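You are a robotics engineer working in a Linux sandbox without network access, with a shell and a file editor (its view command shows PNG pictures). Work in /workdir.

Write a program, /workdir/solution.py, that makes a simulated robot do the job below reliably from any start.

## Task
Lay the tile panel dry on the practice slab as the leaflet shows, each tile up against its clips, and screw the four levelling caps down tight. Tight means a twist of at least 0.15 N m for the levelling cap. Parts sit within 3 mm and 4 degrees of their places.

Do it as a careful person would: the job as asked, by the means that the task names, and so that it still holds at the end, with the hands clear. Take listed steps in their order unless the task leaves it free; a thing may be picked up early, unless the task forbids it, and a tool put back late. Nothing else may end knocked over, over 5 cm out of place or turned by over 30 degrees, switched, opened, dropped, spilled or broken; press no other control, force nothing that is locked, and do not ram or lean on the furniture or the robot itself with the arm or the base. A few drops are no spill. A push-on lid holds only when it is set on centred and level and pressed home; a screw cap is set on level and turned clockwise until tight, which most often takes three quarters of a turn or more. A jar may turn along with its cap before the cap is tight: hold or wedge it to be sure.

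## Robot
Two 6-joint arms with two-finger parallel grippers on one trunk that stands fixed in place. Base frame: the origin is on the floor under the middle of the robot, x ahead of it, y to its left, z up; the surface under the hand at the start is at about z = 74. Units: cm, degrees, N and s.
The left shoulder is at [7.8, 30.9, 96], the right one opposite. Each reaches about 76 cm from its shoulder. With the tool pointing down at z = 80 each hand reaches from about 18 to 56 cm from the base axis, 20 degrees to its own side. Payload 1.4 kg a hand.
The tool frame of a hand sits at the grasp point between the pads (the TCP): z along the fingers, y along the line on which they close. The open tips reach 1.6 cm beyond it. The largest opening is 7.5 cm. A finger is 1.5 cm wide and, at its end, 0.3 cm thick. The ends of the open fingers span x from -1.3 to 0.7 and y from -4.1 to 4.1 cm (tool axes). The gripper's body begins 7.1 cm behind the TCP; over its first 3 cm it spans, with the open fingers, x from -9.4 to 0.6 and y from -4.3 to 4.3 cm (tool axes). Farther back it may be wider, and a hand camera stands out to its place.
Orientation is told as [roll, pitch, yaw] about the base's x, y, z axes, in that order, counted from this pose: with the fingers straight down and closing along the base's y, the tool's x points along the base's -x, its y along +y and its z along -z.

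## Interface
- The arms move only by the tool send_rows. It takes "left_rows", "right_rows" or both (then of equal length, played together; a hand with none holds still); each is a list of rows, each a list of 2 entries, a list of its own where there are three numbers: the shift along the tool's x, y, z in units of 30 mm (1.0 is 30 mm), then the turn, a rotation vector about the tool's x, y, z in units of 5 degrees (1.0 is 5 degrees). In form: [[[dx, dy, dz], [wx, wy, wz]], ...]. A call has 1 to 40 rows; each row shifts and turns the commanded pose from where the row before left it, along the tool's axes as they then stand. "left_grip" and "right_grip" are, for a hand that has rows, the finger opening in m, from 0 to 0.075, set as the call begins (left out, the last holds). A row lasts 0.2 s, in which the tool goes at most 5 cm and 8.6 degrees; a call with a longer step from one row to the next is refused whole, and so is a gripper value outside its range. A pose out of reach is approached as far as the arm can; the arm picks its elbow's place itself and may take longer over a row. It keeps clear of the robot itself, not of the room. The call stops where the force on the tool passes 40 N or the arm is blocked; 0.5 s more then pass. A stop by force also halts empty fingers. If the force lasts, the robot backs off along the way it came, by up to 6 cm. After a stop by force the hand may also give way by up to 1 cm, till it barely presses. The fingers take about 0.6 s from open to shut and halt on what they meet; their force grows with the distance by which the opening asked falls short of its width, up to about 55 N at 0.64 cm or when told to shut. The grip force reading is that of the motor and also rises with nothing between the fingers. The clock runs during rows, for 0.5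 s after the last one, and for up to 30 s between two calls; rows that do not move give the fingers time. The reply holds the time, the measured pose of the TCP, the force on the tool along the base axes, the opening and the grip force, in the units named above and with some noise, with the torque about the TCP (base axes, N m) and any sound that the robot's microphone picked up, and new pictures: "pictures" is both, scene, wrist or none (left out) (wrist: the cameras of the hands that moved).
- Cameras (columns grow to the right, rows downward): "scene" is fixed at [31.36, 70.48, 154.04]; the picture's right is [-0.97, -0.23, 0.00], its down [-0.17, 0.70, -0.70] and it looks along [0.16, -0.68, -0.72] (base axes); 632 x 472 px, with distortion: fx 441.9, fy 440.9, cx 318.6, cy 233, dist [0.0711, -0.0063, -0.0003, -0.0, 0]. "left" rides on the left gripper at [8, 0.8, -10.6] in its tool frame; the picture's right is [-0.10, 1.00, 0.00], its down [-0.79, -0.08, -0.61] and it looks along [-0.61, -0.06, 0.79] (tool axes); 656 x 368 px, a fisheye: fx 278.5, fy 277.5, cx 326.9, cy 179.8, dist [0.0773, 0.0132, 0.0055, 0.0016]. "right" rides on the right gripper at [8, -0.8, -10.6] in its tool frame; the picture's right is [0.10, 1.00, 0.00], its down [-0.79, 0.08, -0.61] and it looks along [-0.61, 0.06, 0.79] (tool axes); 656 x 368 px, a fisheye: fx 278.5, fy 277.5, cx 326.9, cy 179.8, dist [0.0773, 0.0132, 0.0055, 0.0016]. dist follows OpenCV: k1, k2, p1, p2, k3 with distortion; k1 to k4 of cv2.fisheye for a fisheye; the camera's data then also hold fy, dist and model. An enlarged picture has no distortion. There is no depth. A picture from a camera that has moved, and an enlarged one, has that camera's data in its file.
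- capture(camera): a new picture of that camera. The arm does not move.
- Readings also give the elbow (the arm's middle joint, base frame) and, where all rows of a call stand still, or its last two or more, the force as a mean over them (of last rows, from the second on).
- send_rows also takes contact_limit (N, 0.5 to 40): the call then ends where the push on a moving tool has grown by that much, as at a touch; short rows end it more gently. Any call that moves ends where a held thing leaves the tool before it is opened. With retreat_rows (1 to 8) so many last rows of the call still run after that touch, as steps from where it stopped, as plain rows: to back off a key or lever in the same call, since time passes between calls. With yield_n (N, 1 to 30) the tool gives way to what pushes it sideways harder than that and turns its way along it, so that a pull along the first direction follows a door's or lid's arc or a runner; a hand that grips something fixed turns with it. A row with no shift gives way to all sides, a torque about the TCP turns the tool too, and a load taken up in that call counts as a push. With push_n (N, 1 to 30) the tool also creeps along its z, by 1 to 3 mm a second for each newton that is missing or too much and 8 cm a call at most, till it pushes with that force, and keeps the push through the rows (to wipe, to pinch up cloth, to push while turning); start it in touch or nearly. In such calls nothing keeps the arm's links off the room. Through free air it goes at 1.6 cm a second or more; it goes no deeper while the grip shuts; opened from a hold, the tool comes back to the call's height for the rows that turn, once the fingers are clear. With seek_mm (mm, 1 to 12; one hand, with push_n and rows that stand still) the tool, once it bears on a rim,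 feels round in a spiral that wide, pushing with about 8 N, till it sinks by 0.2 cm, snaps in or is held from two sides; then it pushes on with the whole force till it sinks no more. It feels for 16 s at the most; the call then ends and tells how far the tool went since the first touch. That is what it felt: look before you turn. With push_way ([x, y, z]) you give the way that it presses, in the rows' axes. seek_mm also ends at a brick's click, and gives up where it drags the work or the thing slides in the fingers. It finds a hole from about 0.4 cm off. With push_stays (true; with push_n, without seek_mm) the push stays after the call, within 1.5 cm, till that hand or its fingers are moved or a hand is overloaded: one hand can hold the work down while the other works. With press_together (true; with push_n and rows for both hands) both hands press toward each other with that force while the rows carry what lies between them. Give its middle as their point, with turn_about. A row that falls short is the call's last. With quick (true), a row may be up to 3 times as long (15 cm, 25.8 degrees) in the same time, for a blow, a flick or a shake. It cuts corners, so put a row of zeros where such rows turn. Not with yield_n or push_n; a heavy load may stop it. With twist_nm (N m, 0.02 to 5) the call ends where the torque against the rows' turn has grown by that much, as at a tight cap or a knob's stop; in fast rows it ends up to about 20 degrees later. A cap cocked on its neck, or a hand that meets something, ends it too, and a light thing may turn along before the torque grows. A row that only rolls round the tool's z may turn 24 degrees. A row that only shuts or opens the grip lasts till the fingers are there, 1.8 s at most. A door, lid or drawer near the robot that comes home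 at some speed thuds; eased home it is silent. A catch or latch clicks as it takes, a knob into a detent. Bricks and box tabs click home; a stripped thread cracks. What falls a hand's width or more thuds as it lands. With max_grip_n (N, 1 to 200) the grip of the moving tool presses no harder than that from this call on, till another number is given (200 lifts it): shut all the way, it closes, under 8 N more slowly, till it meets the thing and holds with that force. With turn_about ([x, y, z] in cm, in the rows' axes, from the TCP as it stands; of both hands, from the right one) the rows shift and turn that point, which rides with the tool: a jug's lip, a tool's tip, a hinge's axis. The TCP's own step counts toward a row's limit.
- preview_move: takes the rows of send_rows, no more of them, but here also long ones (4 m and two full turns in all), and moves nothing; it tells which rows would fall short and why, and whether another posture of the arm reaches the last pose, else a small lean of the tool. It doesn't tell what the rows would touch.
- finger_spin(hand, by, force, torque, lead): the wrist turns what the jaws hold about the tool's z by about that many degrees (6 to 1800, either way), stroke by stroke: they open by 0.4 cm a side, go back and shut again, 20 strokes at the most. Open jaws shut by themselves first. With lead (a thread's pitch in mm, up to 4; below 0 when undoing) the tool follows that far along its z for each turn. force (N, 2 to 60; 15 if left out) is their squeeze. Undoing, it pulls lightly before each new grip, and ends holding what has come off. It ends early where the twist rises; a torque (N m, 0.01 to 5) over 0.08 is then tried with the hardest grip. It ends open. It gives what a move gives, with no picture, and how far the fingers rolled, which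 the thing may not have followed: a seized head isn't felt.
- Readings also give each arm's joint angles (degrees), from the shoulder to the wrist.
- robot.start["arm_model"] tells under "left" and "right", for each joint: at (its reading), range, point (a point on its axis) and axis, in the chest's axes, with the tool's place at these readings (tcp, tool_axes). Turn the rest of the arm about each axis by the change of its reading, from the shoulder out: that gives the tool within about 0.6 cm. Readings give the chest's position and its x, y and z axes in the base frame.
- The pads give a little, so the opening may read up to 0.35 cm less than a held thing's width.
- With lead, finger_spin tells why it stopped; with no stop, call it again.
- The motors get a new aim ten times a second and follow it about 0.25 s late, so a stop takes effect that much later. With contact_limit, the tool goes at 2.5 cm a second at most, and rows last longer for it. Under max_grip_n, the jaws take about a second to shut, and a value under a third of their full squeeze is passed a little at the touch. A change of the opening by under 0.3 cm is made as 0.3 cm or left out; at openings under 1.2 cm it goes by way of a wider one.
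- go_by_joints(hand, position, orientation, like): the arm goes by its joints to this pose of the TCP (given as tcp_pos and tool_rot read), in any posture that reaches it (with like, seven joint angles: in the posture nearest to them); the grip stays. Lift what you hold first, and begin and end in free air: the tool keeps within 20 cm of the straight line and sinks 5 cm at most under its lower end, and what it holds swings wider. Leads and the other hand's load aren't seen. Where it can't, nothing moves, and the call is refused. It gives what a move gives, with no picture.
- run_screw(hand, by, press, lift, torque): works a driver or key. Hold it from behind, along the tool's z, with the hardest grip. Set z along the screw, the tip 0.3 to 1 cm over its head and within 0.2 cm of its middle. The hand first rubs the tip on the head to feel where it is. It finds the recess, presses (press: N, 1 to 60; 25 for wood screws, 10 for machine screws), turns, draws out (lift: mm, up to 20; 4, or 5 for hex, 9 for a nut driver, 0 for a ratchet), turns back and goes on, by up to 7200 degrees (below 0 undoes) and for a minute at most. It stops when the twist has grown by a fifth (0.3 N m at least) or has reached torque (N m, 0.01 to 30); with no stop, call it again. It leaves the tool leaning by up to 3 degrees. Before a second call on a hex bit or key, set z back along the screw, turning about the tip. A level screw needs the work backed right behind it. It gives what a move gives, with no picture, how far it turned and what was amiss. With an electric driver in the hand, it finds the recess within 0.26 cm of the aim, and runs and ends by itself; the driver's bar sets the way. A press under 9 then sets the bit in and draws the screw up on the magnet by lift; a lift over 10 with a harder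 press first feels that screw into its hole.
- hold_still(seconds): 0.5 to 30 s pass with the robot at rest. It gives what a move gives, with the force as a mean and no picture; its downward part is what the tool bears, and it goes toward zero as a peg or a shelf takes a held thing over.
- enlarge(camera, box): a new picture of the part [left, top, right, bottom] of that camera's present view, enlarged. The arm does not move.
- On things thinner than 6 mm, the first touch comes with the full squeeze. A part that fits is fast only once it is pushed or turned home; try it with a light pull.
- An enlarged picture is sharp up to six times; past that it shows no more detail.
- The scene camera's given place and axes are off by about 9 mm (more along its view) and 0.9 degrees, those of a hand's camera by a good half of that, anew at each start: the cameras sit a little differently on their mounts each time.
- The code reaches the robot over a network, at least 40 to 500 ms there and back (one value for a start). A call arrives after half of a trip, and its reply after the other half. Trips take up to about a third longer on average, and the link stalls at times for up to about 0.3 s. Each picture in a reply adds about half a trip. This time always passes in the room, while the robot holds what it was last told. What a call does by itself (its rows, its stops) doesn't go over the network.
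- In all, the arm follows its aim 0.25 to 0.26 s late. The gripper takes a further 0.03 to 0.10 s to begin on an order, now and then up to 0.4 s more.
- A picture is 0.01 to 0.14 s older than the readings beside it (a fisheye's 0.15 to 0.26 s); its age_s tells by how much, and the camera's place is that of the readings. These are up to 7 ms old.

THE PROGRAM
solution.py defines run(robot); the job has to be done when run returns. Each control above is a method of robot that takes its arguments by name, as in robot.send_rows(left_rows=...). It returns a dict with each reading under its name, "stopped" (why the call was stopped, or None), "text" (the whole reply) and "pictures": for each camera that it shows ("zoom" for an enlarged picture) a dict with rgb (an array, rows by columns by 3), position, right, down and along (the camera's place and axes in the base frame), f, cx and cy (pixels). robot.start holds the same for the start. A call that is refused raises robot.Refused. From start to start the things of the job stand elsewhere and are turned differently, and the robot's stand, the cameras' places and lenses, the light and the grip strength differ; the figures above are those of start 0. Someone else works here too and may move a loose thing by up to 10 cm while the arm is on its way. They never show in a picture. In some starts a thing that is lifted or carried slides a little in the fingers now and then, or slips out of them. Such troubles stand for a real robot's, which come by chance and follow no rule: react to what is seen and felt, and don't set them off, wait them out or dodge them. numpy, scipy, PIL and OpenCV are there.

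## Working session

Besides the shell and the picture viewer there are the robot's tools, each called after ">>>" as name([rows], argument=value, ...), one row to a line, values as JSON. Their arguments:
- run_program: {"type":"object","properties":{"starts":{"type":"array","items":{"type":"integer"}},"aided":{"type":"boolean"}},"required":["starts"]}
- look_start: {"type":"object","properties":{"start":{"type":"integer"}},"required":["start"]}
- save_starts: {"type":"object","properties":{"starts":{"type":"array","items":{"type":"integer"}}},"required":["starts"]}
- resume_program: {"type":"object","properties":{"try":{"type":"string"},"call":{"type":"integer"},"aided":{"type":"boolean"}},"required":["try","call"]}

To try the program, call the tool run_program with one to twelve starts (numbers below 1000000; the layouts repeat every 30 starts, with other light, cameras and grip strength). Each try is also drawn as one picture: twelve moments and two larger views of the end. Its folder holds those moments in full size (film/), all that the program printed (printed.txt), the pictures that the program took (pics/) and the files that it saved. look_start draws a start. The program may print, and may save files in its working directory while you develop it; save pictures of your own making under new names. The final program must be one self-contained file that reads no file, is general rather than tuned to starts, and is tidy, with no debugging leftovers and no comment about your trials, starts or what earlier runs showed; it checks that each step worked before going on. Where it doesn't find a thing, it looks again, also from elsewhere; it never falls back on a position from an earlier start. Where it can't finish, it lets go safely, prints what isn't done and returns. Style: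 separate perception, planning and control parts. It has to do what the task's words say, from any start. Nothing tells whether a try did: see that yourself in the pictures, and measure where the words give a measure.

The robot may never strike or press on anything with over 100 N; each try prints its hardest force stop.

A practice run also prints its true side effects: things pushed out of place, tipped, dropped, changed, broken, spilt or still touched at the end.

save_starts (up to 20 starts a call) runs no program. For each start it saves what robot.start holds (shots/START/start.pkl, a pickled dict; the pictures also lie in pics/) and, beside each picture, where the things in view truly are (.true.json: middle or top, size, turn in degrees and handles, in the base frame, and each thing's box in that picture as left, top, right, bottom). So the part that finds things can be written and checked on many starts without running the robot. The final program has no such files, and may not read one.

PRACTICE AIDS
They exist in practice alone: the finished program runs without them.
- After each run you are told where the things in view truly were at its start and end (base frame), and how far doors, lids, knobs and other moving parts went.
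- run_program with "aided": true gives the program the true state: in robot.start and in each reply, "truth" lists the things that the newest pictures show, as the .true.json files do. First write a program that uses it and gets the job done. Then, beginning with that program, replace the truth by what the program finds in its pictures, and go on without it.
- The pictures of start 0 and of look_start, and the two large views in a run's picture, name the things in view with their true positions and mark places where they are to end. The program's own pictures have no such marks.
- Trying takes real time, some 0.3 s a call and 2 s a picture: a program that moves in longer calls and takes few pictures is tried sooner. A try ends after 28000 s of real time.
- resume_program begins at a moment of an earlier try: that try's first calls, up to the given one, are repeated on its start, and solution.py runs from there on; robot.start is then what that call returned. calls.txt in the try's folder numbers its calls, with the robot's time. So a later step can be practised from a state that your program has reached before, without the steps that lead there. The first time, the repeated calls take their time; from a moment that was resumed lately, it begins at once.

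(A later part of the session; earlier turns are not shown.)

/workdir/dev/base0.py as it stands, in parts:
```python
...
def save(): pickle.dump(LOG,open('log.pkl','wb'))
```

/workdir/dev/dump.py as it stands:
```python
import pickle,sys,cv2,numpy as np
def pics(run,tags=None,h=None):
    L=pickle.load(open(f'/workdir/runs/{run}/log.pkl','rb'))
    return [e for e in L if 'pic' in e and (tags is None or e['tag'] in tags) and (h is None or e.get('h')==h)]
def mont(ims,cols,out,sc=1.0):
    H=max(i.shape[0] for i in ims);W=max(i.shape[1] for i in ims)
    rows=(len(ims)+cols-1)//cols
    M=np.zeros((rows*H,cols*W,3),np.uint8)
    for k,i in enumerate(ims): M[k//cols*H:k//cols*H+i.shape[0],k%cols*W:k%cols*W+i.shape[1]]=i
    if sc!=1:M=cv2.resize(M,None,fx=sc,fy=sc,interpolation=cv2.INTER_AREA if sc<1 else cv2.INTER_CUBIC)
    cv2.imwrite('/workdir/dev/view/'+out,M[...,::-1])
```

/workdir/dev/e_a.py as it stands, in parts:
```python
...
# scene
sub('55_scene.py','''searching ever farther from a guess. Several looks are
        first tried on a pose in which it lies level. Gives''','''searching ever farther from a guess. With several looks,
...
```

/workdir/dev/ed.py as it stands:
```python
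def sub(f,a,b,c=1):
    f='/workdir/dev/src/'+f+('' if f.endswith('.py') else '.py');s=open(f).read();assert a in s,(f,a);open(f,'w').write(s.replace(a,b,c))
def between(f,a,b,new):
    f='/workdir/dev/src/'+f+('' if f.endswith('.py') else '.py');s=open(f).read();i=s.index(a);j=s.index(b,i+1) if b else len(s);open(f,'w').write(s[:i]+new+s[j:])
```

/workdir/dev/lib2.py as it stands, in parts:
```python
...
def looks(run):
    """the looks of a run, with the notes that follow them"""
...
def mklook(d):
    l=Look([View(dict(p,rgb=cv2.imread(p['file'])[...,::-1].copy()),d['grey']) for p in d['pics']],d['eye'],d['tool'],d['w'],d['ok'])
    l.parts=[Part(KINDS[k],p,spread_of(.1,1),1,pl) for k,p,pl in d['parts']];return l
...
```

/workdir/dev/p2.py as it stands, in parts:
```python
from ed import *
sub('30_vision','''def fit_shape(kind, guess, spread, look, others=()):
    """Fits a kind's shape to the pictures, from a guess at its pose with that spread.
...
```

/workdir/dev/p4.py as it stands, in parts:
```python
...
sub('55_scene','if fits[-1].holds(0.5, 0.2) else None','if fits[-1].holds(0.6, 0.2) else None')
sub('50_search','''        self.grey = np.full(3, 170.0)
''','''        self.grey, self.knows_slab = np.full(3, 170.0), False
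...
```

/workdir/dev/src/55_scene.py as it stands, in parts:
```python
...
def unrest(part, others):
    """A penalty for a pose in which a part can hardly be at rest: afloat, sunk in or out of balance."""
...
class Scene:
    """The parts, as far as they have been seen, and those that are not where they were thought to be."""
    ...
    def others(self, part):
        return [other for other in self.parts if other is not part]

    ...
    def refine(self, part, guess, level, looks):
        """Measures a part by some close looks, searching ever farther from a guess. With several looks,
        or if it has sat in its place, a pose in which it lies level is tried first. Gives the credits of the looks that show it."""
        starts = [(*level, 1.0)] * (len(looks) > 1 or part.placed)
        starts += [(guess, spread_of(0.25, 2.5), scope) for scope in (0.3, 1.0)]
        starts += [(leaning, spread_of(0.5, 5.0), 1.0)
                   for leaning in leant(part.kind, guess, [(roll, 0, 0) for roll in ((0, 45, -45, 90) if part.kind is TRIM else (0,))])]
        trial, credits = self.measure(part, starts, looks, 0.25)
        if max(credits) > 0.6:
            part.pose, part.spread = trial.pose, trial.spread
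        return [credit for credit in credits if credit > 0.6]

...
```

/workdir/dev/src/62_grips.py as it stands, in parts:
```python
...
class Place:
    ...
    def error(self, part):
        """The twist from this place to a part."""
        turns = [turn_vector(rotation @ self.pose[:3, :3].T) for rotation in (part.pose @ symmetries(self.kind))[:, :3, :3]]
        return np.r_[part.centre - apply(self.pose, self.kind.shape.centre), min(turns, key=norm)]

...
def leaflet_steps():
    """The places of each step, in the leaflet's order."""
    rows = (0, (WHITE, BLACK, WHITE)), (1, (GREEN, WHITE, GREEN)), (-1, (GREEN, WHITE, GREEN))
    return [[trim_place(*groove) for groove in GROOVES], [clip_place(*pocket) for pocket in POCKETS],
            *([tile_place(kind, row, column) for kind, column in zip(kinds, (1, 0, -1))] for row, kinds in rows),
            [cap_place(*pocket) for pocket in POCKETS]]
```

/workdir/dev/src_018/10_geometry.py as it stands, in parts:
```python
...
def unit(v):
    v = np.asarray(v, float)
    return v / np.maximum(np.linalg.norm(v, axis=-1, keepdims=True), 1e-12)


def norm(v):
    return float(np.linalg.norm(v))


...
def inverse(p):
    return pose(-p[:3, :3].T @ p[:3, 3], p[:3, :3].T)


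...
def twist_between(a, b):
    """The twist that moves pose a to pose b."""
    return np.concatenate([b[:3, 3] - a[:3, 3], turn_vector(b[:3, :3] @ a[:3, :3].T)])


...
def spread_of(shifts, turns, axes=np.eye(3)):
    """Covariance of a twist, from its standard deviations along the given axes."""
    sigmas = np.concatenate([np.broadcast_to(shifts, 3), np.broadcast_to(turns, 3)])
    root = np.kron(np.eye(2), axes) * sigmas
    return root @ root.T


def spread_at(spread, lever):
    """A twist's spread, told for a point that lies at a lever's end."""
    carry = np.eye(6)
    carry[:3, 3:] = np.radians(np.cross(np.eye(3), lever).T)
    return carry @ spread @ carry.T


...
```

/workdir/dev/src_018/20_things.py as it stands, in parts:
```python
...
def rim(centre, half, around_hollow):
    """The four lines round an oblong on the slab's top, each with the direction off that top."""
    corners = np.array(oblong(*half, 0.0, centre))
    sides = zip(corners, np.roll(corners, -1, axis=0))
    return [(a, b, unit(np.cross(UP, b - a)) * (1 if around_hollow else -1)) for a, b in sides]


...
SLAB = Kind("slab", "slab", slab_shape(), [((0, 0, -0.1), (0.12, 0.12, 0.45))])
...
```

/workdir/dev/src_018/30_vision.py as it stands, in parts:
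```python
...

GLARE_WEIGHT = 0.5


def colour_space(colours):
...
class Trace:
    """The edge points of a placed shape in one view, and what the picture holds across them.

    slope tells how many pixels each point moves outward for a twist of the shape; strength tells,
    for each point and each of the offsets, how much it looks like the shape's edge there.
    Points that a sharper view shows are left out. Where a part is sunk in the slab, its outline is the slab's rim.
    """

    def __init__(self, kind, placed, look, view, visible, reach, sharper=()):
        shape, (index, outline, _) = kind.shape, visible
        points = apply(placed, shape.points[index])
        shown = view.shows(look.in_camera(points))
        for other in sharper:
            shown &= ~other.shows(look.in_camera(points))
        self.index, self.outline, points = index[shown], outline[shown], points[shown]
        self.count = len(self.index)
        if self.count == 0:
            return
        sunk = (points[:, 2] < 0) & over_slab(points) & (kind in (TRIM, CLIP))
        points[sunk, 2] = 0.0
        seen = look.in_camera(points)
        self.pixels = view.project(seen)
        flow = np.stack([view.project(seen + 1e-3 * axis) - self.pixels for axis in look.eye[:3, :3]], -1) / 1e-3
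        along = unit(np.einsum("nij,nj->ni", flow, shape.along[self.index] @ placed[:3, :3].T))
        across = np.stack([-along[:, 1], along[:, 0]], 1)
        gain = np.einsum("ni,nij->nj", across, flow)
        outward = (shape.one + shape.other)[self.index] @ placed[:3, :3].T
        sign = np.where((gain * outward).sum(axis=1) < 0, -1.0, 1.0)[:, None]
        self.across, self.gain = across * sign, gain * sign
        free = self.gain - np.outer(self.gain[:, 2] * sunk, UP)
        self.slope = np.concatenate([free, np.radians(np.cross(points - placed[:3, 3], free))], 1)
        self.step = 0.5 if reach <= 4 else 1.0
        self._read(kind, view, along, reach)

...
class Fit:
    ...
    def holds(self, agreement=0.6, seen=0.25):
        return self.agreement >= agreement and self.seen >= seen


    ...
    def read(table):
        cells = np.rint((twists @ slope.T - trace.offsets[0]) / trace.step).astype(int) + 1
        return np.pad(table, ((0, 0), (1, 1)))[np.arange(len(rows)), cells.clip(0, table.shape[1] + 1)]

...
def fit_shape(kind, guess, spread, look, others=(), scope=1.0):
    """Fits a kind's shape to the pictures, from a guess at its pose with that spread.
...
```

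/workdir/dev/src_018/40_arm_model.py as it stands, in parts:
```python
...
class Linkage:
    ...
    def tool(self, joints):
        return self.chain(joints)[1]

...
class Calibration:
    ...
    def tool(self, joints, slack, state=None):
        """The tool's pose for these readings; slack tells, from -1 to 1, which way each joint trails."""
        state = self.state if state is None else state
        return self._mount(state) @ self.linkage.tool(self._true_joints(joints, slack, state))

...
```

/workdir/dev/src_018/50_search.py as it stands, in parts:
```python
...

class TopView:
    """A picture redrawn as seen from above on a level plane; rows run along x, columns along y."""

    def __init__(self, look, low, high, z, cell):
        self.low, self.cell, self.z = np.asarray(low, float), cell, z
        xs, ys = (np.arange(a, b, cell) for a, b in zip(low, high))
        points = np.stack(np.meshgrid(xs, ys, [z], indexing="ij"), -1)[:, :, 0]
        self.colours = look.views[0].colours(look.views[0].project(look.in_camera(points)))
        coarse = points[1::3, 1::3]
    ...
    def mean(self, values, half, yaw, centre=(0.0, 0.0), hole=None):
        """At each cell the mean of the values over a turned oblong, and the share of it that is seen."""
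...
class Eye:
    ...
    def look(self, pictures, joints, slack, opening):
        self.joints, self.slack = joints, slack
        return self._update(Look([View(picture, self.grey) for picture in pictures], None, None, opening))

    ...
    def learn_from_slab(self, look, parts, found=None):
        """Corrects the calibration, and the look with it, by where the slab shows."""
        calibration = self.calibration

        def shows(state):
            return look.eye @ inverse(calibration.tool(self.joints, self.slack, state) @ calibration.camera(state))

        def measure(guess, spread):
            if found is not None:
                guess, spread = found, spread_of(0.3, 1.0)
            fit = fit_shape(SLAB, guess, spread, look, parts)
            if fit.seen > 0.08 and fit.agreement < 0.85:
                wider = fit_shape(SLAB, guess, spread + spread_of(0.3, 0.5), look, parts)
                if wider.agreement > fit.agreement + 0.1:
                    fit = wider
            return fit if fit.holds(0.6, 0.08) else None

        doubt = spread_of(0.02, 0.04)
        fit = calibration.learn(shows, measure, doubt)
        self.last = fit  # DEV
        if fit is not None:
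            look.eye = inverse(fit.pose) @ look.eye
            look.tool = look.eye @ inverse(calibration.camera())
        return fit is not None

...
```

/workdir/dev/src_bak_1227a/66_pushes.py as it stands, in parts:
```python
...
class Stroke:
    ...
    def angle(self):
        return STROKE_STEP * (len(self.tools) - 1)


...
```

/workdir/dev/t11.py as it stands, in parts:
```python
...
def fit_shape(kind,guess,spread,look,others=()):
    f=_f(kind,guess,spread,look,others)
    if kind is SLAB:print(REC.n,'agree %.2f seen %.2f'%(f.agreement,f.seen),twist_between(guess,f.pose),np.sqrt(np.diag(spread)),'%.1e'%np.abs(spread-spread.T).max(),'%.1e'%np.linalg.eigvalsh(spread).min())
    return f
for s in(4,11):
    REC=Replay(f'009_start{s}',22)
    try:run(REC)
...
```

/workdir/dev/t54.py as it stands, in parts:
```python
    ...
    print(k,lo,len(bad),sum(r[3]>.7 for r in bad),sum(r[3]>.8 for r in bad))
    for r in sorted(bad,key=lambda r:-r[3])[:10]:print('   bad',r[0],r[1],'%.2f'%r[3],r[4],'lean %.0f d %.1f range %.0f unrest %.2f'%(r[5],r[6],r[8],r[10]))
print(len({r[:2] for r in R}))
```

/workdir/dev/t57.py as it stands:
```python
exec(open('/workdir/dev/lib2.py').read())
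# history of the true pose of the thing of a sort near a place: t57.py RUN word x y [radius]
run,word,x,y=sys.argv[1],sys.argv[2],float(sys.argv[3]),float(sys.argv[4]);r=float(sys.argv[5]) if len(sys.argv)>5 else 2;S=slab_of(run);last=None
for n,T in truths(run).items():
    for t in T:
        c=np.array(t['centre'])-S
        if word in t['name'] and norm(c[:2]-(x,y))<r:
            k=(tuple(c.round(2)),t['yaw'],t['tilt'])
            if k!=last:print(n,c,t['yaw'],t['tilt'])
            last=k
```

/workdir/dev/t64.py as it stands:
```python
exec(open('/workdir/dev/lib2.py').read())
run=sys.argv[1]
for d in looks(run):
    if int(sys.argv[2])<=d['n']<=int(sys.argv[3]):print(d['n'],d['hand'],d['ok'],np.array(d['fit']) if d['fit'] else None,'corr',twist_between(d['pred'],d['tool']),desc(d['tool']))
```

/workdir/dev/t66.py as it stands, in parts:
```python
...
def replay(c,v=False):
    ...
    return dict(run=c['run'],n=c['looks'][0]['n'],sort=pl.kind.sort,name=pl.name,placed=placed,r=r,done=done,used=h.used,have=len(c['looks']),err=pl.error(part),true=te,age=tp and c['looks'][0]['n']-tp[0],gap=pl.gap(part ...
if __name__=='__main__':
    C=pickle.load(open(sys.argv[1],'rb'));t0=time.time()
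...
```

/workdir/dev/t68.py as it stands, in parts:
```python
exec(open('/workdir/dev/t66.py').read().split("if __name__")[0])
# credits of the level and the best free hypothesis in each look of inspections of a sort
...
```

```bash
cd /workdir/dev; python3 t64.py 017_start39 530 570; python3 t64.py 018_start69 665 700; python3 - <<'EOF'
import numpy as np
np.set_printoptions(precision=2,suppress=True,linewidth=170)
R=np.load('/tmp/lk.npy');K=R[(R[:,1]>0)&(R[:,0]<6.3)];print(K[np.argsort(K[:,0])][:,[0,2,3,4,8,9,10,11]][::2])
EOF
```

```text
537 left True [1.   0.35] corr [-0.11 -0.12  0.   -0.03 -0.   -0.16] [-9.1  9.6  6.8] yaw0 t27 r-0
541 left True [0.96 0.18] corr [ 0.04  0.04 -0.   -0.01 -0.02  0.05] [-5.5 10.3  7. ] yaw-80 t10 r-0
544 left True [0.67 0.51] corr [ 1.15  0.49 -0.88  0.29  0.38  0.13] [12.3 41.5  6.4] yaw-58 t57 r-0
547 left False None corr [0. 0. 0. 0. 0. 0.] [11.5 40.5  6.2] yaw2 t29 r-0
553 left False None corr [0. 0. 0. 0. 0. 0.] [11.  40.3  5.1] yaw5 t30 r1
556 left True [0.72 0.22] corr [ 0.   -0.    0.   -0.01 -0.03 -0.03] [-5.8 -1.4  6.2] yaw-75 t30 r1
567 right True [0.99 0.35] corr [ 0.03 -0.01 -0.01  0.04 -0.05 -0.07] [-5.8 -1.6  9.2] yaw-0 t10 r-0
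670 left True [1.   0.33] corr [-0.1  -0.1  -0.02 -0.02  0.02 -0.14] [-8.9  9.5  6.7] yaw0 t27 r-0
674 left True [0.79 0.25] corr [ 0.    0.01 -0.   -0.   -0.01  0.01] [-6.3 10.2  7.1] yaw-80 t10 r-0
677 left True [0.76 0.44] corr [ 0.78  0.54 -0.83  0.15  0.19  0.22] [12.  41.5  6.7] yaw-59 t58 r0
680 left False None corr [0. 0. 0. 0. 0. 0.] [11.4 40.6  6.6] yaw1 t30 r-0
685 left False None corr [0. 0. 0. 0. 0. 0.] [10.7 40.5  5.1] yaw3 t30 r0
688 left True [0.74 0.22] corr [ 0.02  0.02  0.    0.   -0.05 -0.01] [-5.7 -1.3  6.4] yaw-75 t31 r1
699 right True [0.99 0.27] corr [ 0.01 -0.01  0.    0.   -0.02 -0.01] [-5.8 -1.5  9.2] yaw-0 t10 r0
[[  2.98  -0.23   0.28  -0.04   0.88   0.4   62.    34.  ]
 [  3.04  -0.01   0.    -0.01   0.91   0.2  308.    50.  ]
 [  3.28  -0.02   0.01   0.01   0.95   0.19 331.    37.  ]
 [  3.37  -0.07   0.05  -0.01   0.92   0.19 339.    67.  ]
 [  3.44  -0.01   0.09   0.12   0.74   0.37 142.    75.  ]
 [  3.53  -0.     0.04  -0.02   0.71   0.35 288.    39.  ]
 [  3.57   0.05  -0.12  -0.03   0.97   0.2  353.    69.  ]
 [  3.72   0.14   0.39   0.01   0.73   0.45 272.    69.  ]
 [  3.79   0.08  -0.07  -0.1    0.94   0.21 302.    50.  ]
 [  3.94   0.08   0.32   0.02   0.75   0.46 287.    69.  ]
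 [  3.96  -0.01  -0.03   0.     0.85   0.18 309.    55.  ]
 [  4.01   0.04  -0.03  -0.02   0.89   0.18 353.    77.  ]
 [  4.09  -0.03   0.09   0.01   0.75   0.34 416.    37.  ]
 [  4.17   0.01   0.1    0.01   0.76   0.41 384.    75.  ]
 [  4.31   0.07   0.07   0.13   0.77   0.35 139.    60.  ]
 [  4.42  -0.08   0.02   0.01   0.91   0.18 333.    67.  ]
 [  4.56   0.     0.02   0.02   1.     0.12 390.    77.  ]
 [  4.84   0.08  -0.3   -0.11   0.95   0.2  317.    49.  ]
 [  4.87  -0.07  -0.13  -0.01   0.88   0.17 327.    34.  ]
 [  4.91  -0.13   0.16   0.01   0.93   0.32 243.    36.  ]
 [  4.93  -0.06   0.08  -0.06   0.82   0.2  278.    39.  ]
 [  4.94   0.08   0.11   0.15   0.99   0.38 142.    36.  ]
 [  5.02   0.02  -0.     0.03   0.85   0.12 300.    55.  ]
 [  5.08   0.02   0.03   0.01   0.75   0.32 328.    59.  ]
 [  5.1   -0.02  -0.05  -0.02   1.     0.09 857.    66.  ]
 [  5.13   0.02  -0.13   0.03   0.98   0.4  102.    34.  ]
 [  5.15   0.02  -0.03   0.08   0.61   0.12 281.    65.  ]
 [  5.16   0.14   0.11   0.26   0.76   0.24 277.    66.  ]
 [  5.2   -0.03   0.    -0.     0.96   0.22 239.    61.  ]
 [  5.24  -0.01   0.02   0.01   0.98   0.12 348.    39.  ]
 [  5.25  -0.08  -0.03  -0.02   0.87   0.18 361.    48.  ]
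 [  5.28   0.03   0.16  -0.03   0.93   0.31 378.    32.  ]
 [  5.31   0.06   0.08   0.11   0.95   0.37 298.    30.  ]
 [  5.35   0.02   0.03   0.     0.99   0.2  682.    40.  ]
 [  5.38  -0.03   0.03  -0.06   0.68   0.26 344.    77.  ]
 [  5.39   0.03  -0.04   0.02   0.88   0.21 392.    40.  ]
 [  5.42  -0.05   0.08   0.02   0.84   0.26 236.    81.  ]
 [  5.42  -0.     0.03   0.02   0.98   0.21 409.    30.  ]
 [  5.44   1.15   0.49  -0.88   0.67   0.51 544.    39.  ]
 [  5.45   0.07  -0.02   0.08   0.99   0.22 305.    77.  ]
 [  5.48   0.01   0.1   -0.02   0.82   0.42 289.    75.  ]
 [  5.54   0.78   0.54  -0.83   0.76   0.44 677.    69.  ]
 [  5.55  -0.    -0.02  -0.02   0.97   0.21 314.    49.  ]
 [  5.58   0.03   0.15  -0.03   0.92   0.28 347.    50.  ]
 [  5.6    0.04   0.11  -0.03   0.99   0.26 352.    55.  ]
 [  5.61   0.06   0.02   0.07   1.     0.11 547.    66.  ]
 [  5.65  -0.01   0.03   0.02   1.     0.25 414.    81.  ]
 [  5.66   0.05  -0.05   0.07   0.98   0.11 496.    30.  ]
 [  5.67   0.05   0.06  -0.     0.91   0.16 296.    82.  ]
 [  5.69  -0.02  -0.04   0.01   0.96   0.1  618.    61.  ]
 [  5.75  -0.01   0.01  -0.05   0.98   0.12 414.    75.  ]
 [  5.78   0.11  -0.24  -0.05   0.95   0.26 326.    89.  ]
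 [  5.83   0.01  -0.01   0.02   1.     0.12 324.    34.  ]
 [  5.86   0.09   0.21  -0.02   0.98   0.27 370.    49.  ]
 [  5.92  -0.01  -0.01  -0.     1.     0.1  330.    67.  ]
 [  5.94  -0.03   0.02   0.01   1.     0.12 381.    69.  ]
 [  6.     0.03   0.     0.06   0.94   0.33 137.    75.  ]
 [  6.04  -0.01  -0.01   0.02   0.79   0.12 484.    40.  ]
 [  6.05   0.04   0.03   0.05   0.98   0.11 307.    40.  ]
 [  6.07   0.07  -0.08   0.03   0.76   0.44 206.    32.  ]
 [  6.1   -0.09  -0.15   0.31   0.76   0.18 114.    32.  ]
 [  6.14   0.03   0.03   0.01   1.     0.23 432.    48.  ]
 [  6.15   0.12  -0.1    0.07   0.75   0.43 164.    32.  ]
 [  6.17   0.02  -0.01   0.05   1.     0.15 320.    40.  ]
 [  6.2   -0.01   0.12  -0.01   0.8    0.44 319.    75.  ]
 [  6.27   0.03   0.01   0.04   0.96   0.21 726.    69.  ]
 [  6.29   0.1    0.18  -0.02   0.97   0.3  299.    40.  ]]
```

```bash
cd /workdir/dev; cat lib.py | head -30; python3 - <<'EOF'
from ed import *
sub('30_vision','GLARE_WEIGHT = 0.5\n','GLARE_WEIGHT = 0.5\nGRAZING = 0.26\n')
sub('30_vision','''    Points that a sharper view shows are left out. Where a part is sunk in the slab, its outline is the slab's rim.
''','''    Points that a sharper view shows are left out, and so are those of the slab's bevelled rims that
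    are seen at a grazing angle. Where a part is sunk in the slab, its outline is the slab's rim.
''')
sub('30_vision','''        for other in sharper:
''','''        if kind is SLAB:
            shown &= unit(look.eye[:3, 3] - points)[:, 2] > GRAZING
        for other in sharper:
''')
EOF
cat > t70.py <<'EOF'
exec(open('/workdir/dev/lib2.py').read())
rows=[]
for run in sorted(glob.glob('/workdir/runs/01[78]_*')):
    run=os.path.basename(run)
    for d in looks(run):
        if d['eye'][2,3]<6.3 or (d['eye'][2,3]<16 and d['n']%7==0):
            l=mklook(d);cam=inverse(l.tool)@l.eye;l.tool=d['pred'];l.eye=l.tool@cam;r=[d['eye'][2,3],d['n'],int(run.split('start')[1])]
            sp=spread_at(spread_of(.09,.12),-l.tool[:3,3])
            for GRAZING in(0,.2,.26,.33):
                f=fit_shape(SLAB,np.eye(4),sp,l,l.parts);ok=f.holds(.6,.08)
                r+=[ok,*(twist_between(l.tool,inverse(f.pose)@l.tool)[:3]*ok),f.agreement]
            rows.append(r)
R=np.array(rows);np.save('/tmp/lk2.npy',R)
for lo,hi in((0,4.3),(4.3,5.3),(5.3,6.3),(6.3,9),(9,16)):
    S=R[(R[:,0]>=lo)&(R[:,0]<hi)];print(lo,hi,len(S))
    for i in range(4):
        K=S[:,3+5*i:8+5*i];K=K[K[:,0]>0]
        if len(K):print('   ',i,len(K),np.sqrt((K[:,1:4]**2).mean(0)),np.abs(K[:,1:4]).max(0),K[:,4].mean().round(2))
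EOF
OMP_NUM_THREADS=1 python3 t70.py
```

```text
import sys;sys.path.insert(0,"/workdir/dev")
import glob,pickle,time,sys,os
for f in sorted(glob.glob('/workdir/dev/src/*.py')): exec(compile(open(f).read(),f,'exec'))
np.set_printoptions(precision=2,suppress=True,linewidth=170)
from dump import mont
def draw(im,kind,placed,look,view,others=(),col=(0,255,255),sc=1):
    vis=visible_edges(kind.shape,placed,look,others);t=Trace(kind,placed,look,view,vis,2)
    if t.count:
        for p,o in zip(t.pixels,t.outline):cv2.circle(im,tuple(int(round(((x+.5)*sc-.5)*8)) for x in p),8,col if o else (255,0,255),-1,cv2.LINE_AA,3)
def img(view,sc=1):
    im=np.clip(view.image*175,0,255).astype(np.uint8)
    return cv2.resize(im,None,fx=sc,fy=sc,interpolation=cv2.INTER_CUBIC) if sc!=1 else im.copy()
def drawres(im,kind,placed,look,view,others=(),sc=1):
    vis=visible_edges(kind.shape,placed,look,others);t=Trace(kind,placed,look,view,vis,3)
    if not t.count:return
    o,st=t.matches(np.zeros(t.count),2.2);noise=np.hypot(0.35,0.015*np.linalg.norm(t.gain,axis=1))
    for p,oo,s,n,ol in zip(t.pixels,o,st,noise,t.outline):
        col=((0,255,0) if ol else (0,200,255)) if abs(oo)<2.2*n and s>0.12 else (255,0,0) if s>0.12 else (255,0,255)
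        cv2.circle(im,tuple(int(round(((x+.5)*sc-.5)*8)) for x in p),9,col,-1,cv2.LINE_AA,3)
def records(run):
    d=run if run.startswith('/') else '/workdir/runs/'+run;out=[];n=0
    with open(d+'/rec.pkl','rb') as f:
        while True:
            try:e=pickle.load(f)
            except EOFError:break
            if e[0] not in('note','refused'):
                if e[0]!='start':n+=1
                e[2]['_n']=n;e[2]['_d']=d
            out.append(e)
    files={k:iter(sorted(glob.glob(f'{d}/pics/*_{k}.png'),key=lambda f:int(os.path.basename(f).split('_')[0]))) for k in('left','right','scene','zoom')}
0 4.3 31
    0 29 [0.07 0.18 0.05] [0.15 0.33 0.12] 0.84
    1 13 [0.08 0.2  0.1 ] [0.14 0.33 0.24] 0.75
    2 12 [0.06 0.11 0.14] [0.09 0.19 0.24] 0.71
    3 8 [0.04 0.09 0.13] [0.08 0.1  0.19] 0.69
4.3 5.3 39
    0 35 [0.06 0.08 0.07] [0.13 0.2  0.29] 0.9
    1 31 [0.06 0.08 0.07] [0.13 0.19 0.3 ] 0.95
    2 15 [0.06 0.11 0.06] [0.13 0.19 0.14] 0.93
    3 11 [0.07 0.1  0.08] [0.13 0.15 0.14] 0.91
5.3 6.3 94
    0 67 [0.06 0.08 0.07] [0.16 0.25 0.26] 0.91
    1 59 [0.05 0.08 0.07] [0.14 0.23 0.26] 0.94
    2 44 [0.06 0.09 0.08] [0.14 0.22 0.26] 0.93
    3 26 [0.06 0.11 0.08] [0.14 0.22 0.26] 0.9
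6.3 9 79
    0 73 [0.06 0.08 0.06] [0.17 0.29 0.22] 0.94
    1 69 [0.06 0.07 0.06] [0.17 0.29 0.22] 0.95
    2 62 [0.06 0.08 0.06] [0.17 0.28 0.21] 0.95
    3 48 [0.06 0.09 0.05] [0.17 0.28 0.14] 0.95
9 16 411
    0 393 [0.05 0.06 0.05] [0.21 0.25 0.28] 0.98
    1 393 [0.05 0.06 0.05] [0.21 0.25 0.28] 0.98
    2 390 [0.05 0.06 0.05] [0.21 0.25 0.28] 0.98
    3 378 [0.05 0.06 0.05] [0.22 0.25 0.28] 0.98
```

```bash
cd /workdir/dev; python3 - <<'EOF'
from ed import *
sub('30_vision','GLARE_WEIGHT = 0.5\nGRAZING = 0.26\n','GLARE_WEIGHT = 0.5\n')
sub('30_vision','''    Points that a sharper view shows are left out, and so are those of the slab's bevelled rims that
    are seen at a grazing angle. Where a part is sunk in the slab, its outline is the slab's rim.
''','''    Points that a sharper view shows are left out. Where a part is sunk in the slab, its outline is the slab's rim.
''')
sub('30_vision','''        if kind is SLAB:
            shown &= unit(look.eye[:3, 3] - points)[:, 2] > GRAZING
''','')
sub('50_search','''        """Corrects the calibration, and the look with it, by where the slab shows."""
        calibration = self.calibration
''','''        """Corrects the calibration, and the look with it, by where the slab shows.
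        Seen at a grazing angle, the slab's bevelled rims would mislead."""
        calibration = self.calibration
        if look.eye[2, 3] < max(LOWEST_EYE, 0.15 * norm(look.eye[:2, 3])):
            self.last = None  # DEV
            return False
''')
sub('50_search','''class TopView:''','''LOWEST_EYE = 4.6


class TopView:''')
EOF
sed -n 1,12p src/50_search.py; ls -la /tmp/ins_a.pkl /tmp/ins_b.pkl /tmp/*_a.pkl; python3 t67.py v1 v
```

```text
# =============================================================================
# Perception: finding the slab and the parts in a picture
# =============================================================================

LOWEST_EYE = 4.6


class TopView:
    """A picture redrawn as seen from above on a level plane; rows run along x, columns along y."""

-rw-r--r-- 1 agent agent   175820 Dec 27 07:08 /tmp/base_a.pkl
-rw-r--r-- 1 agent agent    32134 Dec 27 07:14 /tmp/h_a.pkl
-rw-r--r-- 1 agent agent 19421549 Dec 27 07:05 /tmp/ins_a.pkl
-rw-r--r-- 1 agent agent 19421549 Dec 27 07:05 /tmp/ins_a.pkl
-rw-r--r-- 1 agent agent 23703730 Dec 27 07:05 /tmp/ins_b.pkl
-rw-r--r-- 1 agent agent   175749 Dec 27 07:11 /tmp/v1_a.pkl
trim good 114 looks 2.02 undecided 1 rejected 4 | bad 25 accepted 1 rms [0.05 0.06 0.09 3.82 0.1  0.13]
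   FA 018_start75 720 edge trim at y = 16 True False True 3 [  0.06  -0.22   0.01 -21.27  -0.03   0.24] [ 0.1  -0.1  -0.05]
   FA 018_start75 772 edge trim at y = 16 False False True 3 [  0.05  -0.22  -0.02 -20.13   0.07   0.25] [ 0.1  -0.1  -0.05]
   FA 018_start75 787 edge trim at y = 16 False False False 1 [  0.07  -0.27  -0.18 -19.15   0.05   0.23] [ 0.1  -0.1  -0.05]
   FA 018_start75 796 edge trim at y = 16 False False True 3 [  0.06  -0.22  -0.01 -20.31   0.06   0.24] [ 0.1  -0.1  -0.05]
   MISS 018_start66 310 edge trim at y = -16 False True 2 [ 0.07  0.05  0.01 -0.06  0.27 -0.04] [0.1  0.1  0.05 4.   0.   0.  ] 6
clip good 94 looks 1.15 undecided 0 rejected 0 | bad 3 accepted 2 rms [0.04 0.05 0.14 0.5  0.18 0.2 ]
   MISS 018_start66 377 clip at x = 3, y = -5 False True 2 [-0.06 -0.03  0.05 -0.06 -0.05 -0.52] [-0.28 -0.22  0.2   9.    0.   -0.  ] 6
   MISS 017_start36 148 clip at x = 3, y = 5 False True 1 [-0.05  0.01 -0.03 -0.8   0.21 -0.03] [-0.18 -0.38  0.4  15.    0.    1.  ] 6
tile good 801 looks 1.31 undecided 29 rejected 18 | bad 148 accepted 2 rms [0.06 0.07 0.08 0.27 0.52 0.31]
   FA 018_start65 887 green tile in the near row at y = -10 True False False 2 [-0.21  0.1   0.17 -1.78 -0.46  0.55] [-0.19  0.06  0.  ]
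   FA 018_start65 907 green tile in the near row at y = 10 True False False 1 [-0.06  0.2   0.25  0.13 -0.31  0.34] [-0.09  0.14  0.  ]
   FA 018_start66 907 white tile in the far row at y = 0 True False False 3 [ 0.46 -0.06  0.63  0.03  0.3   0.09] [0.09 0.   0.  ]
   FA 017_start30 1306 white tile in the far row at y = 0 True False False 3 [ 0.36 -0.03  0.74  0.87 -3.48  1.54] [0.09 0.   0.  ]
   FA 017_start36 759 black tile in the middle row at y = 0 False False False 1 [ 0.1   0.09  0.21 -0.07 -2.96 -0.15] [0.1 0.  0. ]
   FA 017_start36 902 black tile in the middle row at y = 0 False False False 1 [ 0.22  0.02  0.08 -0.72 -3.63 -0.28] [0.1 0.  0. ]
   FA 017_start36 970 black tile in the middle row at y = 0 False False False 1 [ 0.39 -0.43 -0.05 -1.16 -4.25 -0.89] [0.1 0.  0. ]
   FA 017_start48 931 green tile in the near row at y = -10 True False False 2 [-0.14  0.07  0.13 -1.81  0.04  0.52] [-0.09  0.06  0.  ]
   FA 017_start48 937 black tile in the middle row at y = 0 True False False 4 [ 0.05 -0.31  0.65  0.17  5.44  0.39] [0. 0. 0.]
   FA 017_start48 992 black tile in the middle row at y = 0 False False False 3 [-0.06 -0.27  0.25 -0.08  1.38  0.37] [0. 0. 0.]
   FA 017_start48 1038 black tile in the middle row at y = 0 False False True 3 [ 0.18 -0.29  0.47 -0.21  4.49  0.46] [0. 0. 0.]
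   FA 017_start48 1069 black tile in the middle row at y = 0 False False False 1 [ 0.33 -0.14  0.22  0.25  2.56  0.83] [0. 0. 0.]
   FA 017_start48 1109 black tile in the middle row at y = 0 False False True 3 [ 0.19 -0.3   0.44 -0.26  4.38  0.41] [0. 0. 0.]
   FA 017_start48 1140 black tile in the middle row at y = 0 False False False 1 [ 0.3  -0.15  0.25  0.12  2.64  0.77] [0. 0. 0.]
   FA 017_start48 1178 black tile in the middle row at y = 0 False False False 2 [ 0.2  -0.32  0.43 -0.05  4.34  0.42] [0. 0. 0.]
   FA 017_start55 908 green tile in the near row at y = -10 True False False 4 [-0.27  0.06  0.17 -0.76 -1.56  1.18] [-0.19 -0.04  0.  ]
   FA 017_start55 947 black tile in the middle row at y = 0 True False False 4 [ 0.38 -0.    0.2  -0.33  0.99  0.23] [0. 0. 0.]
   FA 017_start55 1068 black tile in the middle row at y = 0 True False False 4 [ 0.33 -0.01  0.22 -1.78  2.59 -0.48] [0. 0. 0.]
   MISS 018_start66 776 white tile in the near row at y = 0 False True 1 [ 0.    0.11  0.02  0.15 -0.48  0.18] [-0.49  0.1   0.    0.    0.    0.  ] 8
   MISS 017_start59 852 white tile in the middle row at y = -10 True True 1 [ 0.08 -0.1   0.03 -0.03 -0.01  1.71] [ 0.   -0.14  0.3   1.    0.    2.  ] -6
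cap good 54 looks 1.00 undecided 0 rejected 0 | bad 0 accepted 0 rms [0.07 0.09 0.17 0.21 0.35 3.02]
```

```bash
cd /workdir/dev; cat > t71.py <<'EOF'
exec(open('/workdir/dev/t66.py').read().split("if __name__")[0])
C=pickle.load(open(sys.argv[1],'rb'))
_m=Scene.measure
def measure(self,part,starts,looks,least):
    pl=PL[c['place']]
    for s in starts:
        t,cr=_m(self,part,[s],looks,least);print('      start',np.sqrt(np.diag(s[1]))[[1,3]],s[2],np.array(cr),'unrest %.2f'%unrest(t,self.others(part)),pl.error(t))
    return _m(self,part,starts,looks,least)
Scene.measure=measure
PL=[p for st in leaflet_steps() for p in st]
for c in C:
    if c['run'].endswith('start'+sys.argv[2]) and c['looks'][0]['n'] in map(int,sys.argv[3:]):print(c['run'],c['looks'][0]['n']);replay(c,True)
EOF
python3 t71.py /tmp/ins_a.pkl 75 720
```

```text
018_start75 720
      start [0.08 0.2 ] 1.0 [0.77] unrest 0.00 [ 0.08 -0.35  0.05  0.02 -0.04  0.21]
      start [0.25 2.5 ] 0.3 [0.77] unrest 0.00 [ 0.08 -0.36  0.05 -0.09  0.02  0.22]
      start [0.25 2.5 ] 1.0 [0.77] unrest 0.00 [ 0.08 -0.36  0.05 -0.09  0.07  0.22]
      start [0.5 5. ] 1.0 [0.76] unrest 0.00 [ 0.08 -0.35  0.05 -0.51  0.09  0.22]
      start [0.5 5. ] 1.0 [0.62] unrest 0.14 [ 0.08 -0.35  0.5  45.4  -0.32  0.63]
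      start [0.5 5. ] 1.0 [0.78] unrest 0.15 [  0.1   -0.48  -0.03 -45.11   0.44   0.23]
      start [0.5 5. ] 1.0 [0.61] unrest 0.05 [ 0.15 -0.44  0.23 89.67  0.87 -1.32]
   #0 inspect None [0.77] [ 0.08 -0.35  0.05  0.02 -0.04  0.21] sd [0.02 0.02 0.04 0.28 0.28 0.09] False True
      start [0.08 0.2 ] 1.0 [0.77 0.14] unrest 0.00 [ 0.08 -0.35  0.05  0.02 -0.04  0.21]
      start [0.25 2.5 ] 0.3 [0.77 0.14] unrest 0.00 [ 0.08 -0.36  0.05 -0.09  0.02  0.22]
      start [0.25 2.5 ] 1.0 [0.77 0.14] unrest 0.00 [ 0.08 -0.36  0.05 -0.09  0.07  0.22]
      start [0.5 5. ] 1.0 [0.76 0.85] unrest 0.04 [  0.11  -0.17   0.12 -15.58   0.72   0.18]
      start [0.5 5. ] 1.0 [0.62 0.69] unrest 0.14 [ 0.14 -0.27  0.58 46.74  0.58 -0.18]
      start [0.5 5. ] 1.0 [0.78 0.82] unrest 0.15 [  0.09  -0.28   0.11 -39.76   0.7    0.31]
      start [0.5 5. ] 1.0 [0.61 0.83] unrest 0.05 [ 0.14 -0.26  0.35 76.2   1.04 -0.73]
   #0 inspect -80 [0.76 0.85] [  0.11  -0.17   0.12 -15.58   0.72   0.18] sd [0.05 0.04 0.06 2.26 0.79 0.1 ] False True
      start [0.08 0.2 ] 1.0 [0.77 0.14 1.  ] unrest 0.01 [ 0.06 -0.46  0.02  0.04 -0.08  0.24]
      start [0.25 2.5 ] 0.3 [0.77 0.14 1.  ] unrest 0.01 [ 0.06 -0.46  0.    0.32 -0.3   0.24]
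      start [0.25 2.5 ] 1.0 [0.77 0.14 1.  ] unrest 0.01 [ 0.06 -0.46  0.    0.34 -0.29  0.24]
      start [0.5 5. ] 1.0 [0.76 0.85 1.  ] unrest 0.14 [  0.06  -0.22   0.01 -21.27  -0.03   0.24]
      start [0.5 5. ] 1.0 [0.62 0.69 0.92] unrest 0.14 [ 0.07 -0.31  0.63 47.52  0.39 -0.12]
      start [0.5 5. ] 1.0 [0.78 0.82 1.  ] unrest 0.14 [  0.06  -0.34   0.17 -33.17   0.59   0.16]
      start [0.5 5. ] 1.0 [0.61 0.83 0.41] unrest 0.05 [ 0.14 -0.26  0.35 76.2   1.04 -0.73]
   #0 inspect 0 [0.76 0.85 1.  ] [  0.06  -0.22   0.01 -21.27  -0.03   0.24] sd [0.02 0.02 0.04 1.56 0.23 0.1 ] False True
```

```bash
cd /workdir/dev; python3 - <<'EOF'
from ed import *
sub('55_scene','starts = [(*level, 1.0)] *','starts = [(*level, 0.3)] *')
EOF
python3 t71.py /tmp/ins_a.pkl 75 720 772 | grep -v "start \[0.[25]"; export OMP_NUM_THREADS=1; (python3 t66.py /tmp/ins_a.pkl /tmp/v2_a.pkl & python3 t66.py /tmp/ins_b.pkl /tmp/v2_b.pkl; wait); python3 t67.py v2 v
```

```text
018_start75 720
      start [0.08 0.2 ] 0.3 [0.87] unrest 0.00 [ 0.07  0.05  0.02  0.02 -0.06 -0.09]
   #0 inspect None [0.87] [ 0.07  0.05  0.02  0.02 -0.06 -0.09] sd [0.02 0.01 0.04 0.28 0.25 0.12] True True
      start [0.08 0.2 ] 0.3 [0.87 1.  ] unrest 0.00 [ 0.07 -0.01 -0.    0.12 -0.1   0.06]
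   #0 inspect -80 [0.87 1.  ] [ 0.07 -0.01 -0.    0.12 -0.1   0.06] sd [0.03 0.01 0.03 0.34 0.27 0.08] True True
018_start75 772
   #0 inspect None [0.77] [  0.1   -0.15   0.11 -19.56   0.22   0.27] sd [0.02 0.02 0.06 1.32 0.31 0.09] False True
      start [0.08 0.2 ] 0.3 [0.86 1.  ] unrest 0.00 [ 0.08 -0.01 -0.01  0.1  -0.09  0.05]
   #0 inspect -80 [0.86 1.  ] [ 0.08 -0.01 -0.01  0.1  -0.09  0.05] sd [0.03 0.01 0.03 0.34 0.28 0.08] True True
642 121.3775954246521
790 173.89368438720703
trim good 114 looks 1.99 undecided 1 rejected 1 | bad 25 accepted 3 rms [0.05 0.06 0.09 1.88 0.1  0.12]
   FA 018_start75 787 edge trim at y = 16 False False False 1 [  0.07  -0.27  -0.18 -19.15   0.05   0.23] [ 0.1  -0.1  -0.05]
   MISS 018_start66 310 edge trim at y = -16 False True 2 [ 0.07  0.05  0.01 -0.06  0.27 -0.04] [0.1  0.1  0.05 4.   0.   0.  ] 6
   MISS 017_start59 843 edge trim at y = -16 True False 3 [ 0.03  0.15  0.   -0.01 -0.01 -0.05] [ 0.   -0.1   0.05 22.    0.    0.  ] -6
   MISS 017_start59 1095 edge trim at y = -16 False False 2 [ 0.01  0.2   0.   -0.01  0.   -0.04] [ 0.   -0.1   0.05 18.    0.    0.  ] -3
clip good 94 looks 1.15 undecided 0 rejected 0 | bad 3 accepted 2 rms [0.04 0.05 0.14 0.5  0.18 0.2 ]
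   MISS 018_start66 377 clip at x = 3, y = -5 False True 2 [-0.06 -0.03  0.05 -0.06 -0.05 -0.52] [-0.28 -0.22  0.2   9.    0.   -0.  ] 6
   MISS 017_start36 148 clip at x = 3, y = 5 False True 1 [-0.05  0.01 -0.03 -0.8   0.21 -0.03] [-0.18 -0.38  0.4  15.    0.    1.  ] 6
tile good 801 looks 1.31 undecided 27 rejected 18 | bad 148 accepted 2 rms [0.06 0.07 0.08 0.27 0.51 0.31]
   FA 018_start65 887 green tile in the near row at y = -10 True False False 2 [-0.21  0.1   0.17 -1.78 -0.46  0.55] [-0.19  0.06  0.  ]
   FA 018_start65 907 green tile in the near row at y = 10 True False False 1 [-0.06  0.2   0.25  0.13 -0.31  0.34] [-0.09  0.14  0.  ]
   FA 018_start66 907 white tile in the far row at y = 0 True False False 3 [ 0.46 -0.06  0.63  0.03  0.3   0.09] [0.09 0.   0.  ]
   FA 018_start82 1072 green tile in the far row at y = -10 True False False 1 [ 0.02  0.23  0.15 -1.78 -0.44 -1.2 ] [-0.01 -0.04  0.  ]
   FA 017_start36 759 black tile in the middle row at y = 0 False False False 1 [ 0.1   0.09  0.21 -0.07 -2.96 -0.15] [0.1 0.  0. ]
   FA 017_start36 902 black tile in the middle row at y = 0 False False False 1 [ 0.22  0.02  0.08 -0.72 -3.63 -0.28] [0.1 0.  0. ]
   FA 017_start36 970 black tile in the middle row at y = 0 False False False 1 [ 0.39 -0.43 -0.05 -1.16 -4.25 -0.89] [0.1 0.  0. ]
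   FA 017_start48 931 green tile in the near row at y = -10 True False False 2 [-0.14  0.07  0.13 -1.81  0.04  0.52] [-0.09  0.06  0.  ]
   FA 017_start48 937 black tile in the middle row at y = 0 True False False 4 [ 0.05 -0.31  0.65  0.17  5.44  0.39] [0. 0. 0.]
   FA 017_start48 992 black tile in the middle row at y = 0 False False False 3 [-0.06 -0.27  0.25 -0.08  1.38  0.37] [0. 0. 0.]
   FA 017_start48 1038 black tile in the middle row at y = 0 False False True 3 [ 0.18 -0.29  0.47 -0.21  4.49  0.46] [0. 0. 0.]
   FA 017_start48 1069 black tile in the middle row at y = 0 False False False 1 [ 0.33 -0.14  0.22  0.25  2.56  0.83] [0. 0. 0.]
   FA 017_start48 1109 black tile in the middle row at y = 0 False False True 3 [ 0.19 -0.3   0.44 -0.26  4.38  0.41] [0. 0. 0.]
   FA 017_start48 1140 black tile in the middle row at y = 0 False False False 1 [ 0.3  -0.15  0.25  0.12  2.64  0.77] [0. 0. 0.]
   FA 017_start48 1178 black tile in the middle row at y = 0 False False False 2 [ 0.2  -0.32  0.43 -0.05  4.34  0.42] [0. 0. 0.]
   FA 017_start55 908 green tile in the near row at y = -10 True False False 4 [-0.27  0.06  0.17 -0.76 -1.56  1.18] [-0.19 -0.04  0.  ]
   FA 017_start55 947 black tile in the middle row at y = 0 True False False 4 [ 0.38 -0.    0.2  -0.33  0.99  0.23] [0. 0. 0.]
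   FA 017_start55 1068 black tile in the middle row at y = 0 True False False 4 [ 0.33 -0.01  0.22 -1.78  2.59 -0.48] [0. 0. 0.]
   MISS 018_start66 776 white tile in the near row at y = 0 False True 1 [ 0.    0.11  0.02  0.15 -0.48  0.18] [-0.49  0.1   0.    0.    0.    0.  ] 8
   MISS 017_start59 852 white tile in the middle row at y = -10 True True 1 [ 0.08 -0.1   0.03 -0.03 -0.    1.71] [ 0.   -0.14  0.3   1.    0.    2.  ] -6
cap good 54 looks 1.00 undecided 0 rejected 0 | bad 0 accepted 0 rms [0.07 0.09 0.17 0.21 0.35 3.02]
```

```bash
cd /workdir/dev; python3 t71.py /tmp/ins_b.pkl 59 843 1095; python3 t57.py 017_start59 trim 0 -16 | tail -20
```

```text
017_start59 843
      start [0.08 0.2 ] 0.3 [0.6] unrest 0.00 [0. 0. 0. 0. 0. 0.]
      start [0.25 2.5 ] 0.3 [0.76] unrest 0.11 [ 0.47  0.   -0.62  0.65  0.39 -0.12]
      start [0.25 2.5 ] 1.0 [0.76] unrest 0.11 [ 0.46  0.   -0.61  0.67  0.41 -0.12]
      start [0.5 5. ] 1.0 [0.52] unrest 0.00 [ 0.04  0.05  0.04 -0.08 -0.13  0.07]
      start [0.5 5. ] 1.0 [0.77] unrest 0.14 [-0.01  0.1   0.15 44.84 -1.07 -0.01]
      start [0.5 5. ] 1.0 [0.67] unrest 0.14 [ -0.01   0.05   0.45 -46.1   -0.47  -0.56]
      start [0.5 5. ] 1.0 [0.64] unrest 0.04 [ -0.04   0.08   0.33 -86.97  -0.71  -1.56]
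   #0 inspect None [] [ 0.04  0.05  0.04 -0.08 -0.13  0.07] sd [0.1 0.1 0.1 1.  1.  1. ] True False
      start [0.08 0.2 ] 0.3 [0.6  0.43] unrest 0.00 [0. 0. 0. 0. 0. 0.]
      start [0.25 2.5 ] 0.3 [0.76 0.33] unrest 0.11 [ 0.47  0.   -0.62  0.65  0.39 -0.12]
      start [0.25 2.5 ] 1.0 [0.76 0.33] unrest 0.11 [ 0.46  0.   -0.61  0.67  0.41 -0.12]
      start [0.5 5. ] 1.0 [0.52 0.89] unrest 0.02 [ 0.12 -0.39 -0.05  1.12 -1.77 -0.11]
      start [0.5 5. ] 1.0 [0.77 0.69] unrest 0.14 [ 0.07 -0.08  0.23 39.58  0.99 -0.3 ]
      start [0.5 5. ] 1.0 [0.67 0.66] unrest 0.14 [  0.03  -0.08   0.53 -51.09   0.27   0.14]
      start [0.5 5. ] 1.0 [0.64 0.17] unrest 0.04 [ -0.04   0.08   0.33 -86.97  -0.71  -1.56]
   #0 inspect -80 [0.89] [ 0.12 -0.39 -0.05  1.12 -1.77 -0.11] sd [0.02 0.05 0.16 2.46 1.29 0.15] False True
      start [0.08 0.2 ] 0.3 [0.6  0.43 0.74] unrest 0.00 [ 0.03  0.15  0.   -0.01 -0.01 -0.05]
      start [0.25 2.5 ] 0.3 [0.76 0.33 0.8 ] unrest 0.09 [ 0.46  0.13 -0.53  1.31  0.48 -0.04]
      start [0.25 2.5 ] 1.0 [0.76 0.33 0.79] unrest 0.09 [ 0.45  0.13 -0.53  1.56  0.49 -0.04]
      start [0.5 5. ] 1.0 [0.52 0.89 0.47] unrest 0.02 [ 0.12 -0.39 -0.05  1.12 -1.77 -0.11]
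      start [0.5 5. ] 1.0 [0.77 0.69 0.89] unrest 0.14 [ 0.03 -0.07  0.26 35.03  1.03 -0.33]
      start [0.5 5. ] 1.0 [0.67 0.66 0.92] unrest 0.14 [  0.02  -0.04   0.57 -53.45   0.28   0.29]
      start [0.5 5. ] 1.0 [0.64 0.17 0.71] unrest 0.04 [  0.01   0.14   0.36 -86.18  -0.31  -1.01]
   #0 inspect 0 [0.74] [ 0.03  0.15  0.   -0.01 -0.01 -0.05] sd [0.02 0.02 0.07 0.28 0.28 0.09] True True
017_start59 1095
      start [0.25 2.5 ] 0.3 [0.94] unrest 0.06 [ 0.15 -0.16 -0.05 18.91 -0.93  0.14]
      start [0.25 2.5 ] 1.0 [0.95] unrest 0.06 [ 0.15 -0.16 -0.05 18.91 -0.96  0.14]
      start [0.5 5. ] 1.0 [0.84] unrest 0.07 [ 0.13 -0.25 -0.08  9.41 -1.45 -0.01]
      start [0.5 5. ] 1.0 [0.8] unrest 0.17 [ 0.15 -0.02  0.02 65.33 -2.01  1.2 ]
      start [0.5 5. ] 1.0 [0.76] unrest 0.16 [  0.17  -0.09  -0.09 -25.86  -0.62  -0.17]
      start [0.5 5. ] 1.0 [0.92] unrest 0.06 [  0.14  -0.05   0.01 -70.65  -1.63  -1.22]
   #0 inspect None [0.94] [ 0.15 -0.16 -0.05 18.91 -0.93  0.14] sd [0.02 0.03 0.12 1.79 1.01 0.09] False True
      start [0.08 0.2 ] 0.3 [0.48 0.83] unrest 0.00 [ 0.01  0.2   0.   -0.01  0.   -0.04]
      start [0.25 2.5 ] 0.3 [0.94 0.76] unrest 0.14 [ 0.12 -0.04  0.14 20.91  0.39 -0.04]
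      start [0.25 2.5 ] 1.0 [0.95 0.76] unrest 0.14 [ 0.12 -0.04  0.13 20.92  0.37 -0.04]
      start [0.5 5. ] 1.0 [0.84 0.36] unrest 0.07 [ 0.13 -0.25 -0.08  9.41 -1.45 -0.01]
      start [0.5 5. ] 1.0 [0.8  0.35] unrest 0.17 [ 0.15 -0.02  0.02 65.33 -2.01  1.2 ]
      start [0.5 5. ] 1.0 [0.76 0.24] unrest 0.16 [  0.17  -0.09  -0.09 -25.86  -0.62  -0.17]
      start [0.5 5. ] 1.0 [0.92 0.74] unrest 0.17 [  0.13  -0.01  -0.02 -68.47  -1.69  -1.19]
   #0 inspect -80 [0.83] [ 0.01  0.2   0.   -0.01  0.   -0.04] sd [0.02 0.02 0.07 0.28 0.28 0.08] True True
787 [  0.1 -16.1   0.4] -90.0 12
800 [  0.1 -16.1   0.4] -90.0 14
801 [  0.1 -16.1   0.4] -90.0 15
805 [  0.1 -16.1   0.4] -90.0 14
808 [  0.1 -16.1   0.4] -90.0 13
810 [  0.1 -16.1   0.4] -90.0 12
814 [  0.1 -16.1   0.4] -90.0 11
817 [  0.1 -16.1   0.4] -90.0 10
821 [  0.1 -16.1   0.4] -90.0 9
824 [  0.1 -16.    0.4] -90.0 7
825 [  0.1 -16.1   0.4] -90.0 8
827 [  0.1 -16.1   0.4] -90.0 10
828 [  0.1 -16.1   0.4] -90.0 8
830 [  0.  -16.1   0.4] -90.0 17
831 [  0.1 -16.1   0.4] -90.0 17
833 [  0.  -16.1   0.4] -90.0 22
908 [  0.1 -16.1   0.4] -90.0 14
919 [  0.  -16.1   0.4] -90.0 20
920 [  0.  -16.1   0.4] -90.0 19
930 [  0.  -16.1   0.4] -90.0 18
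```

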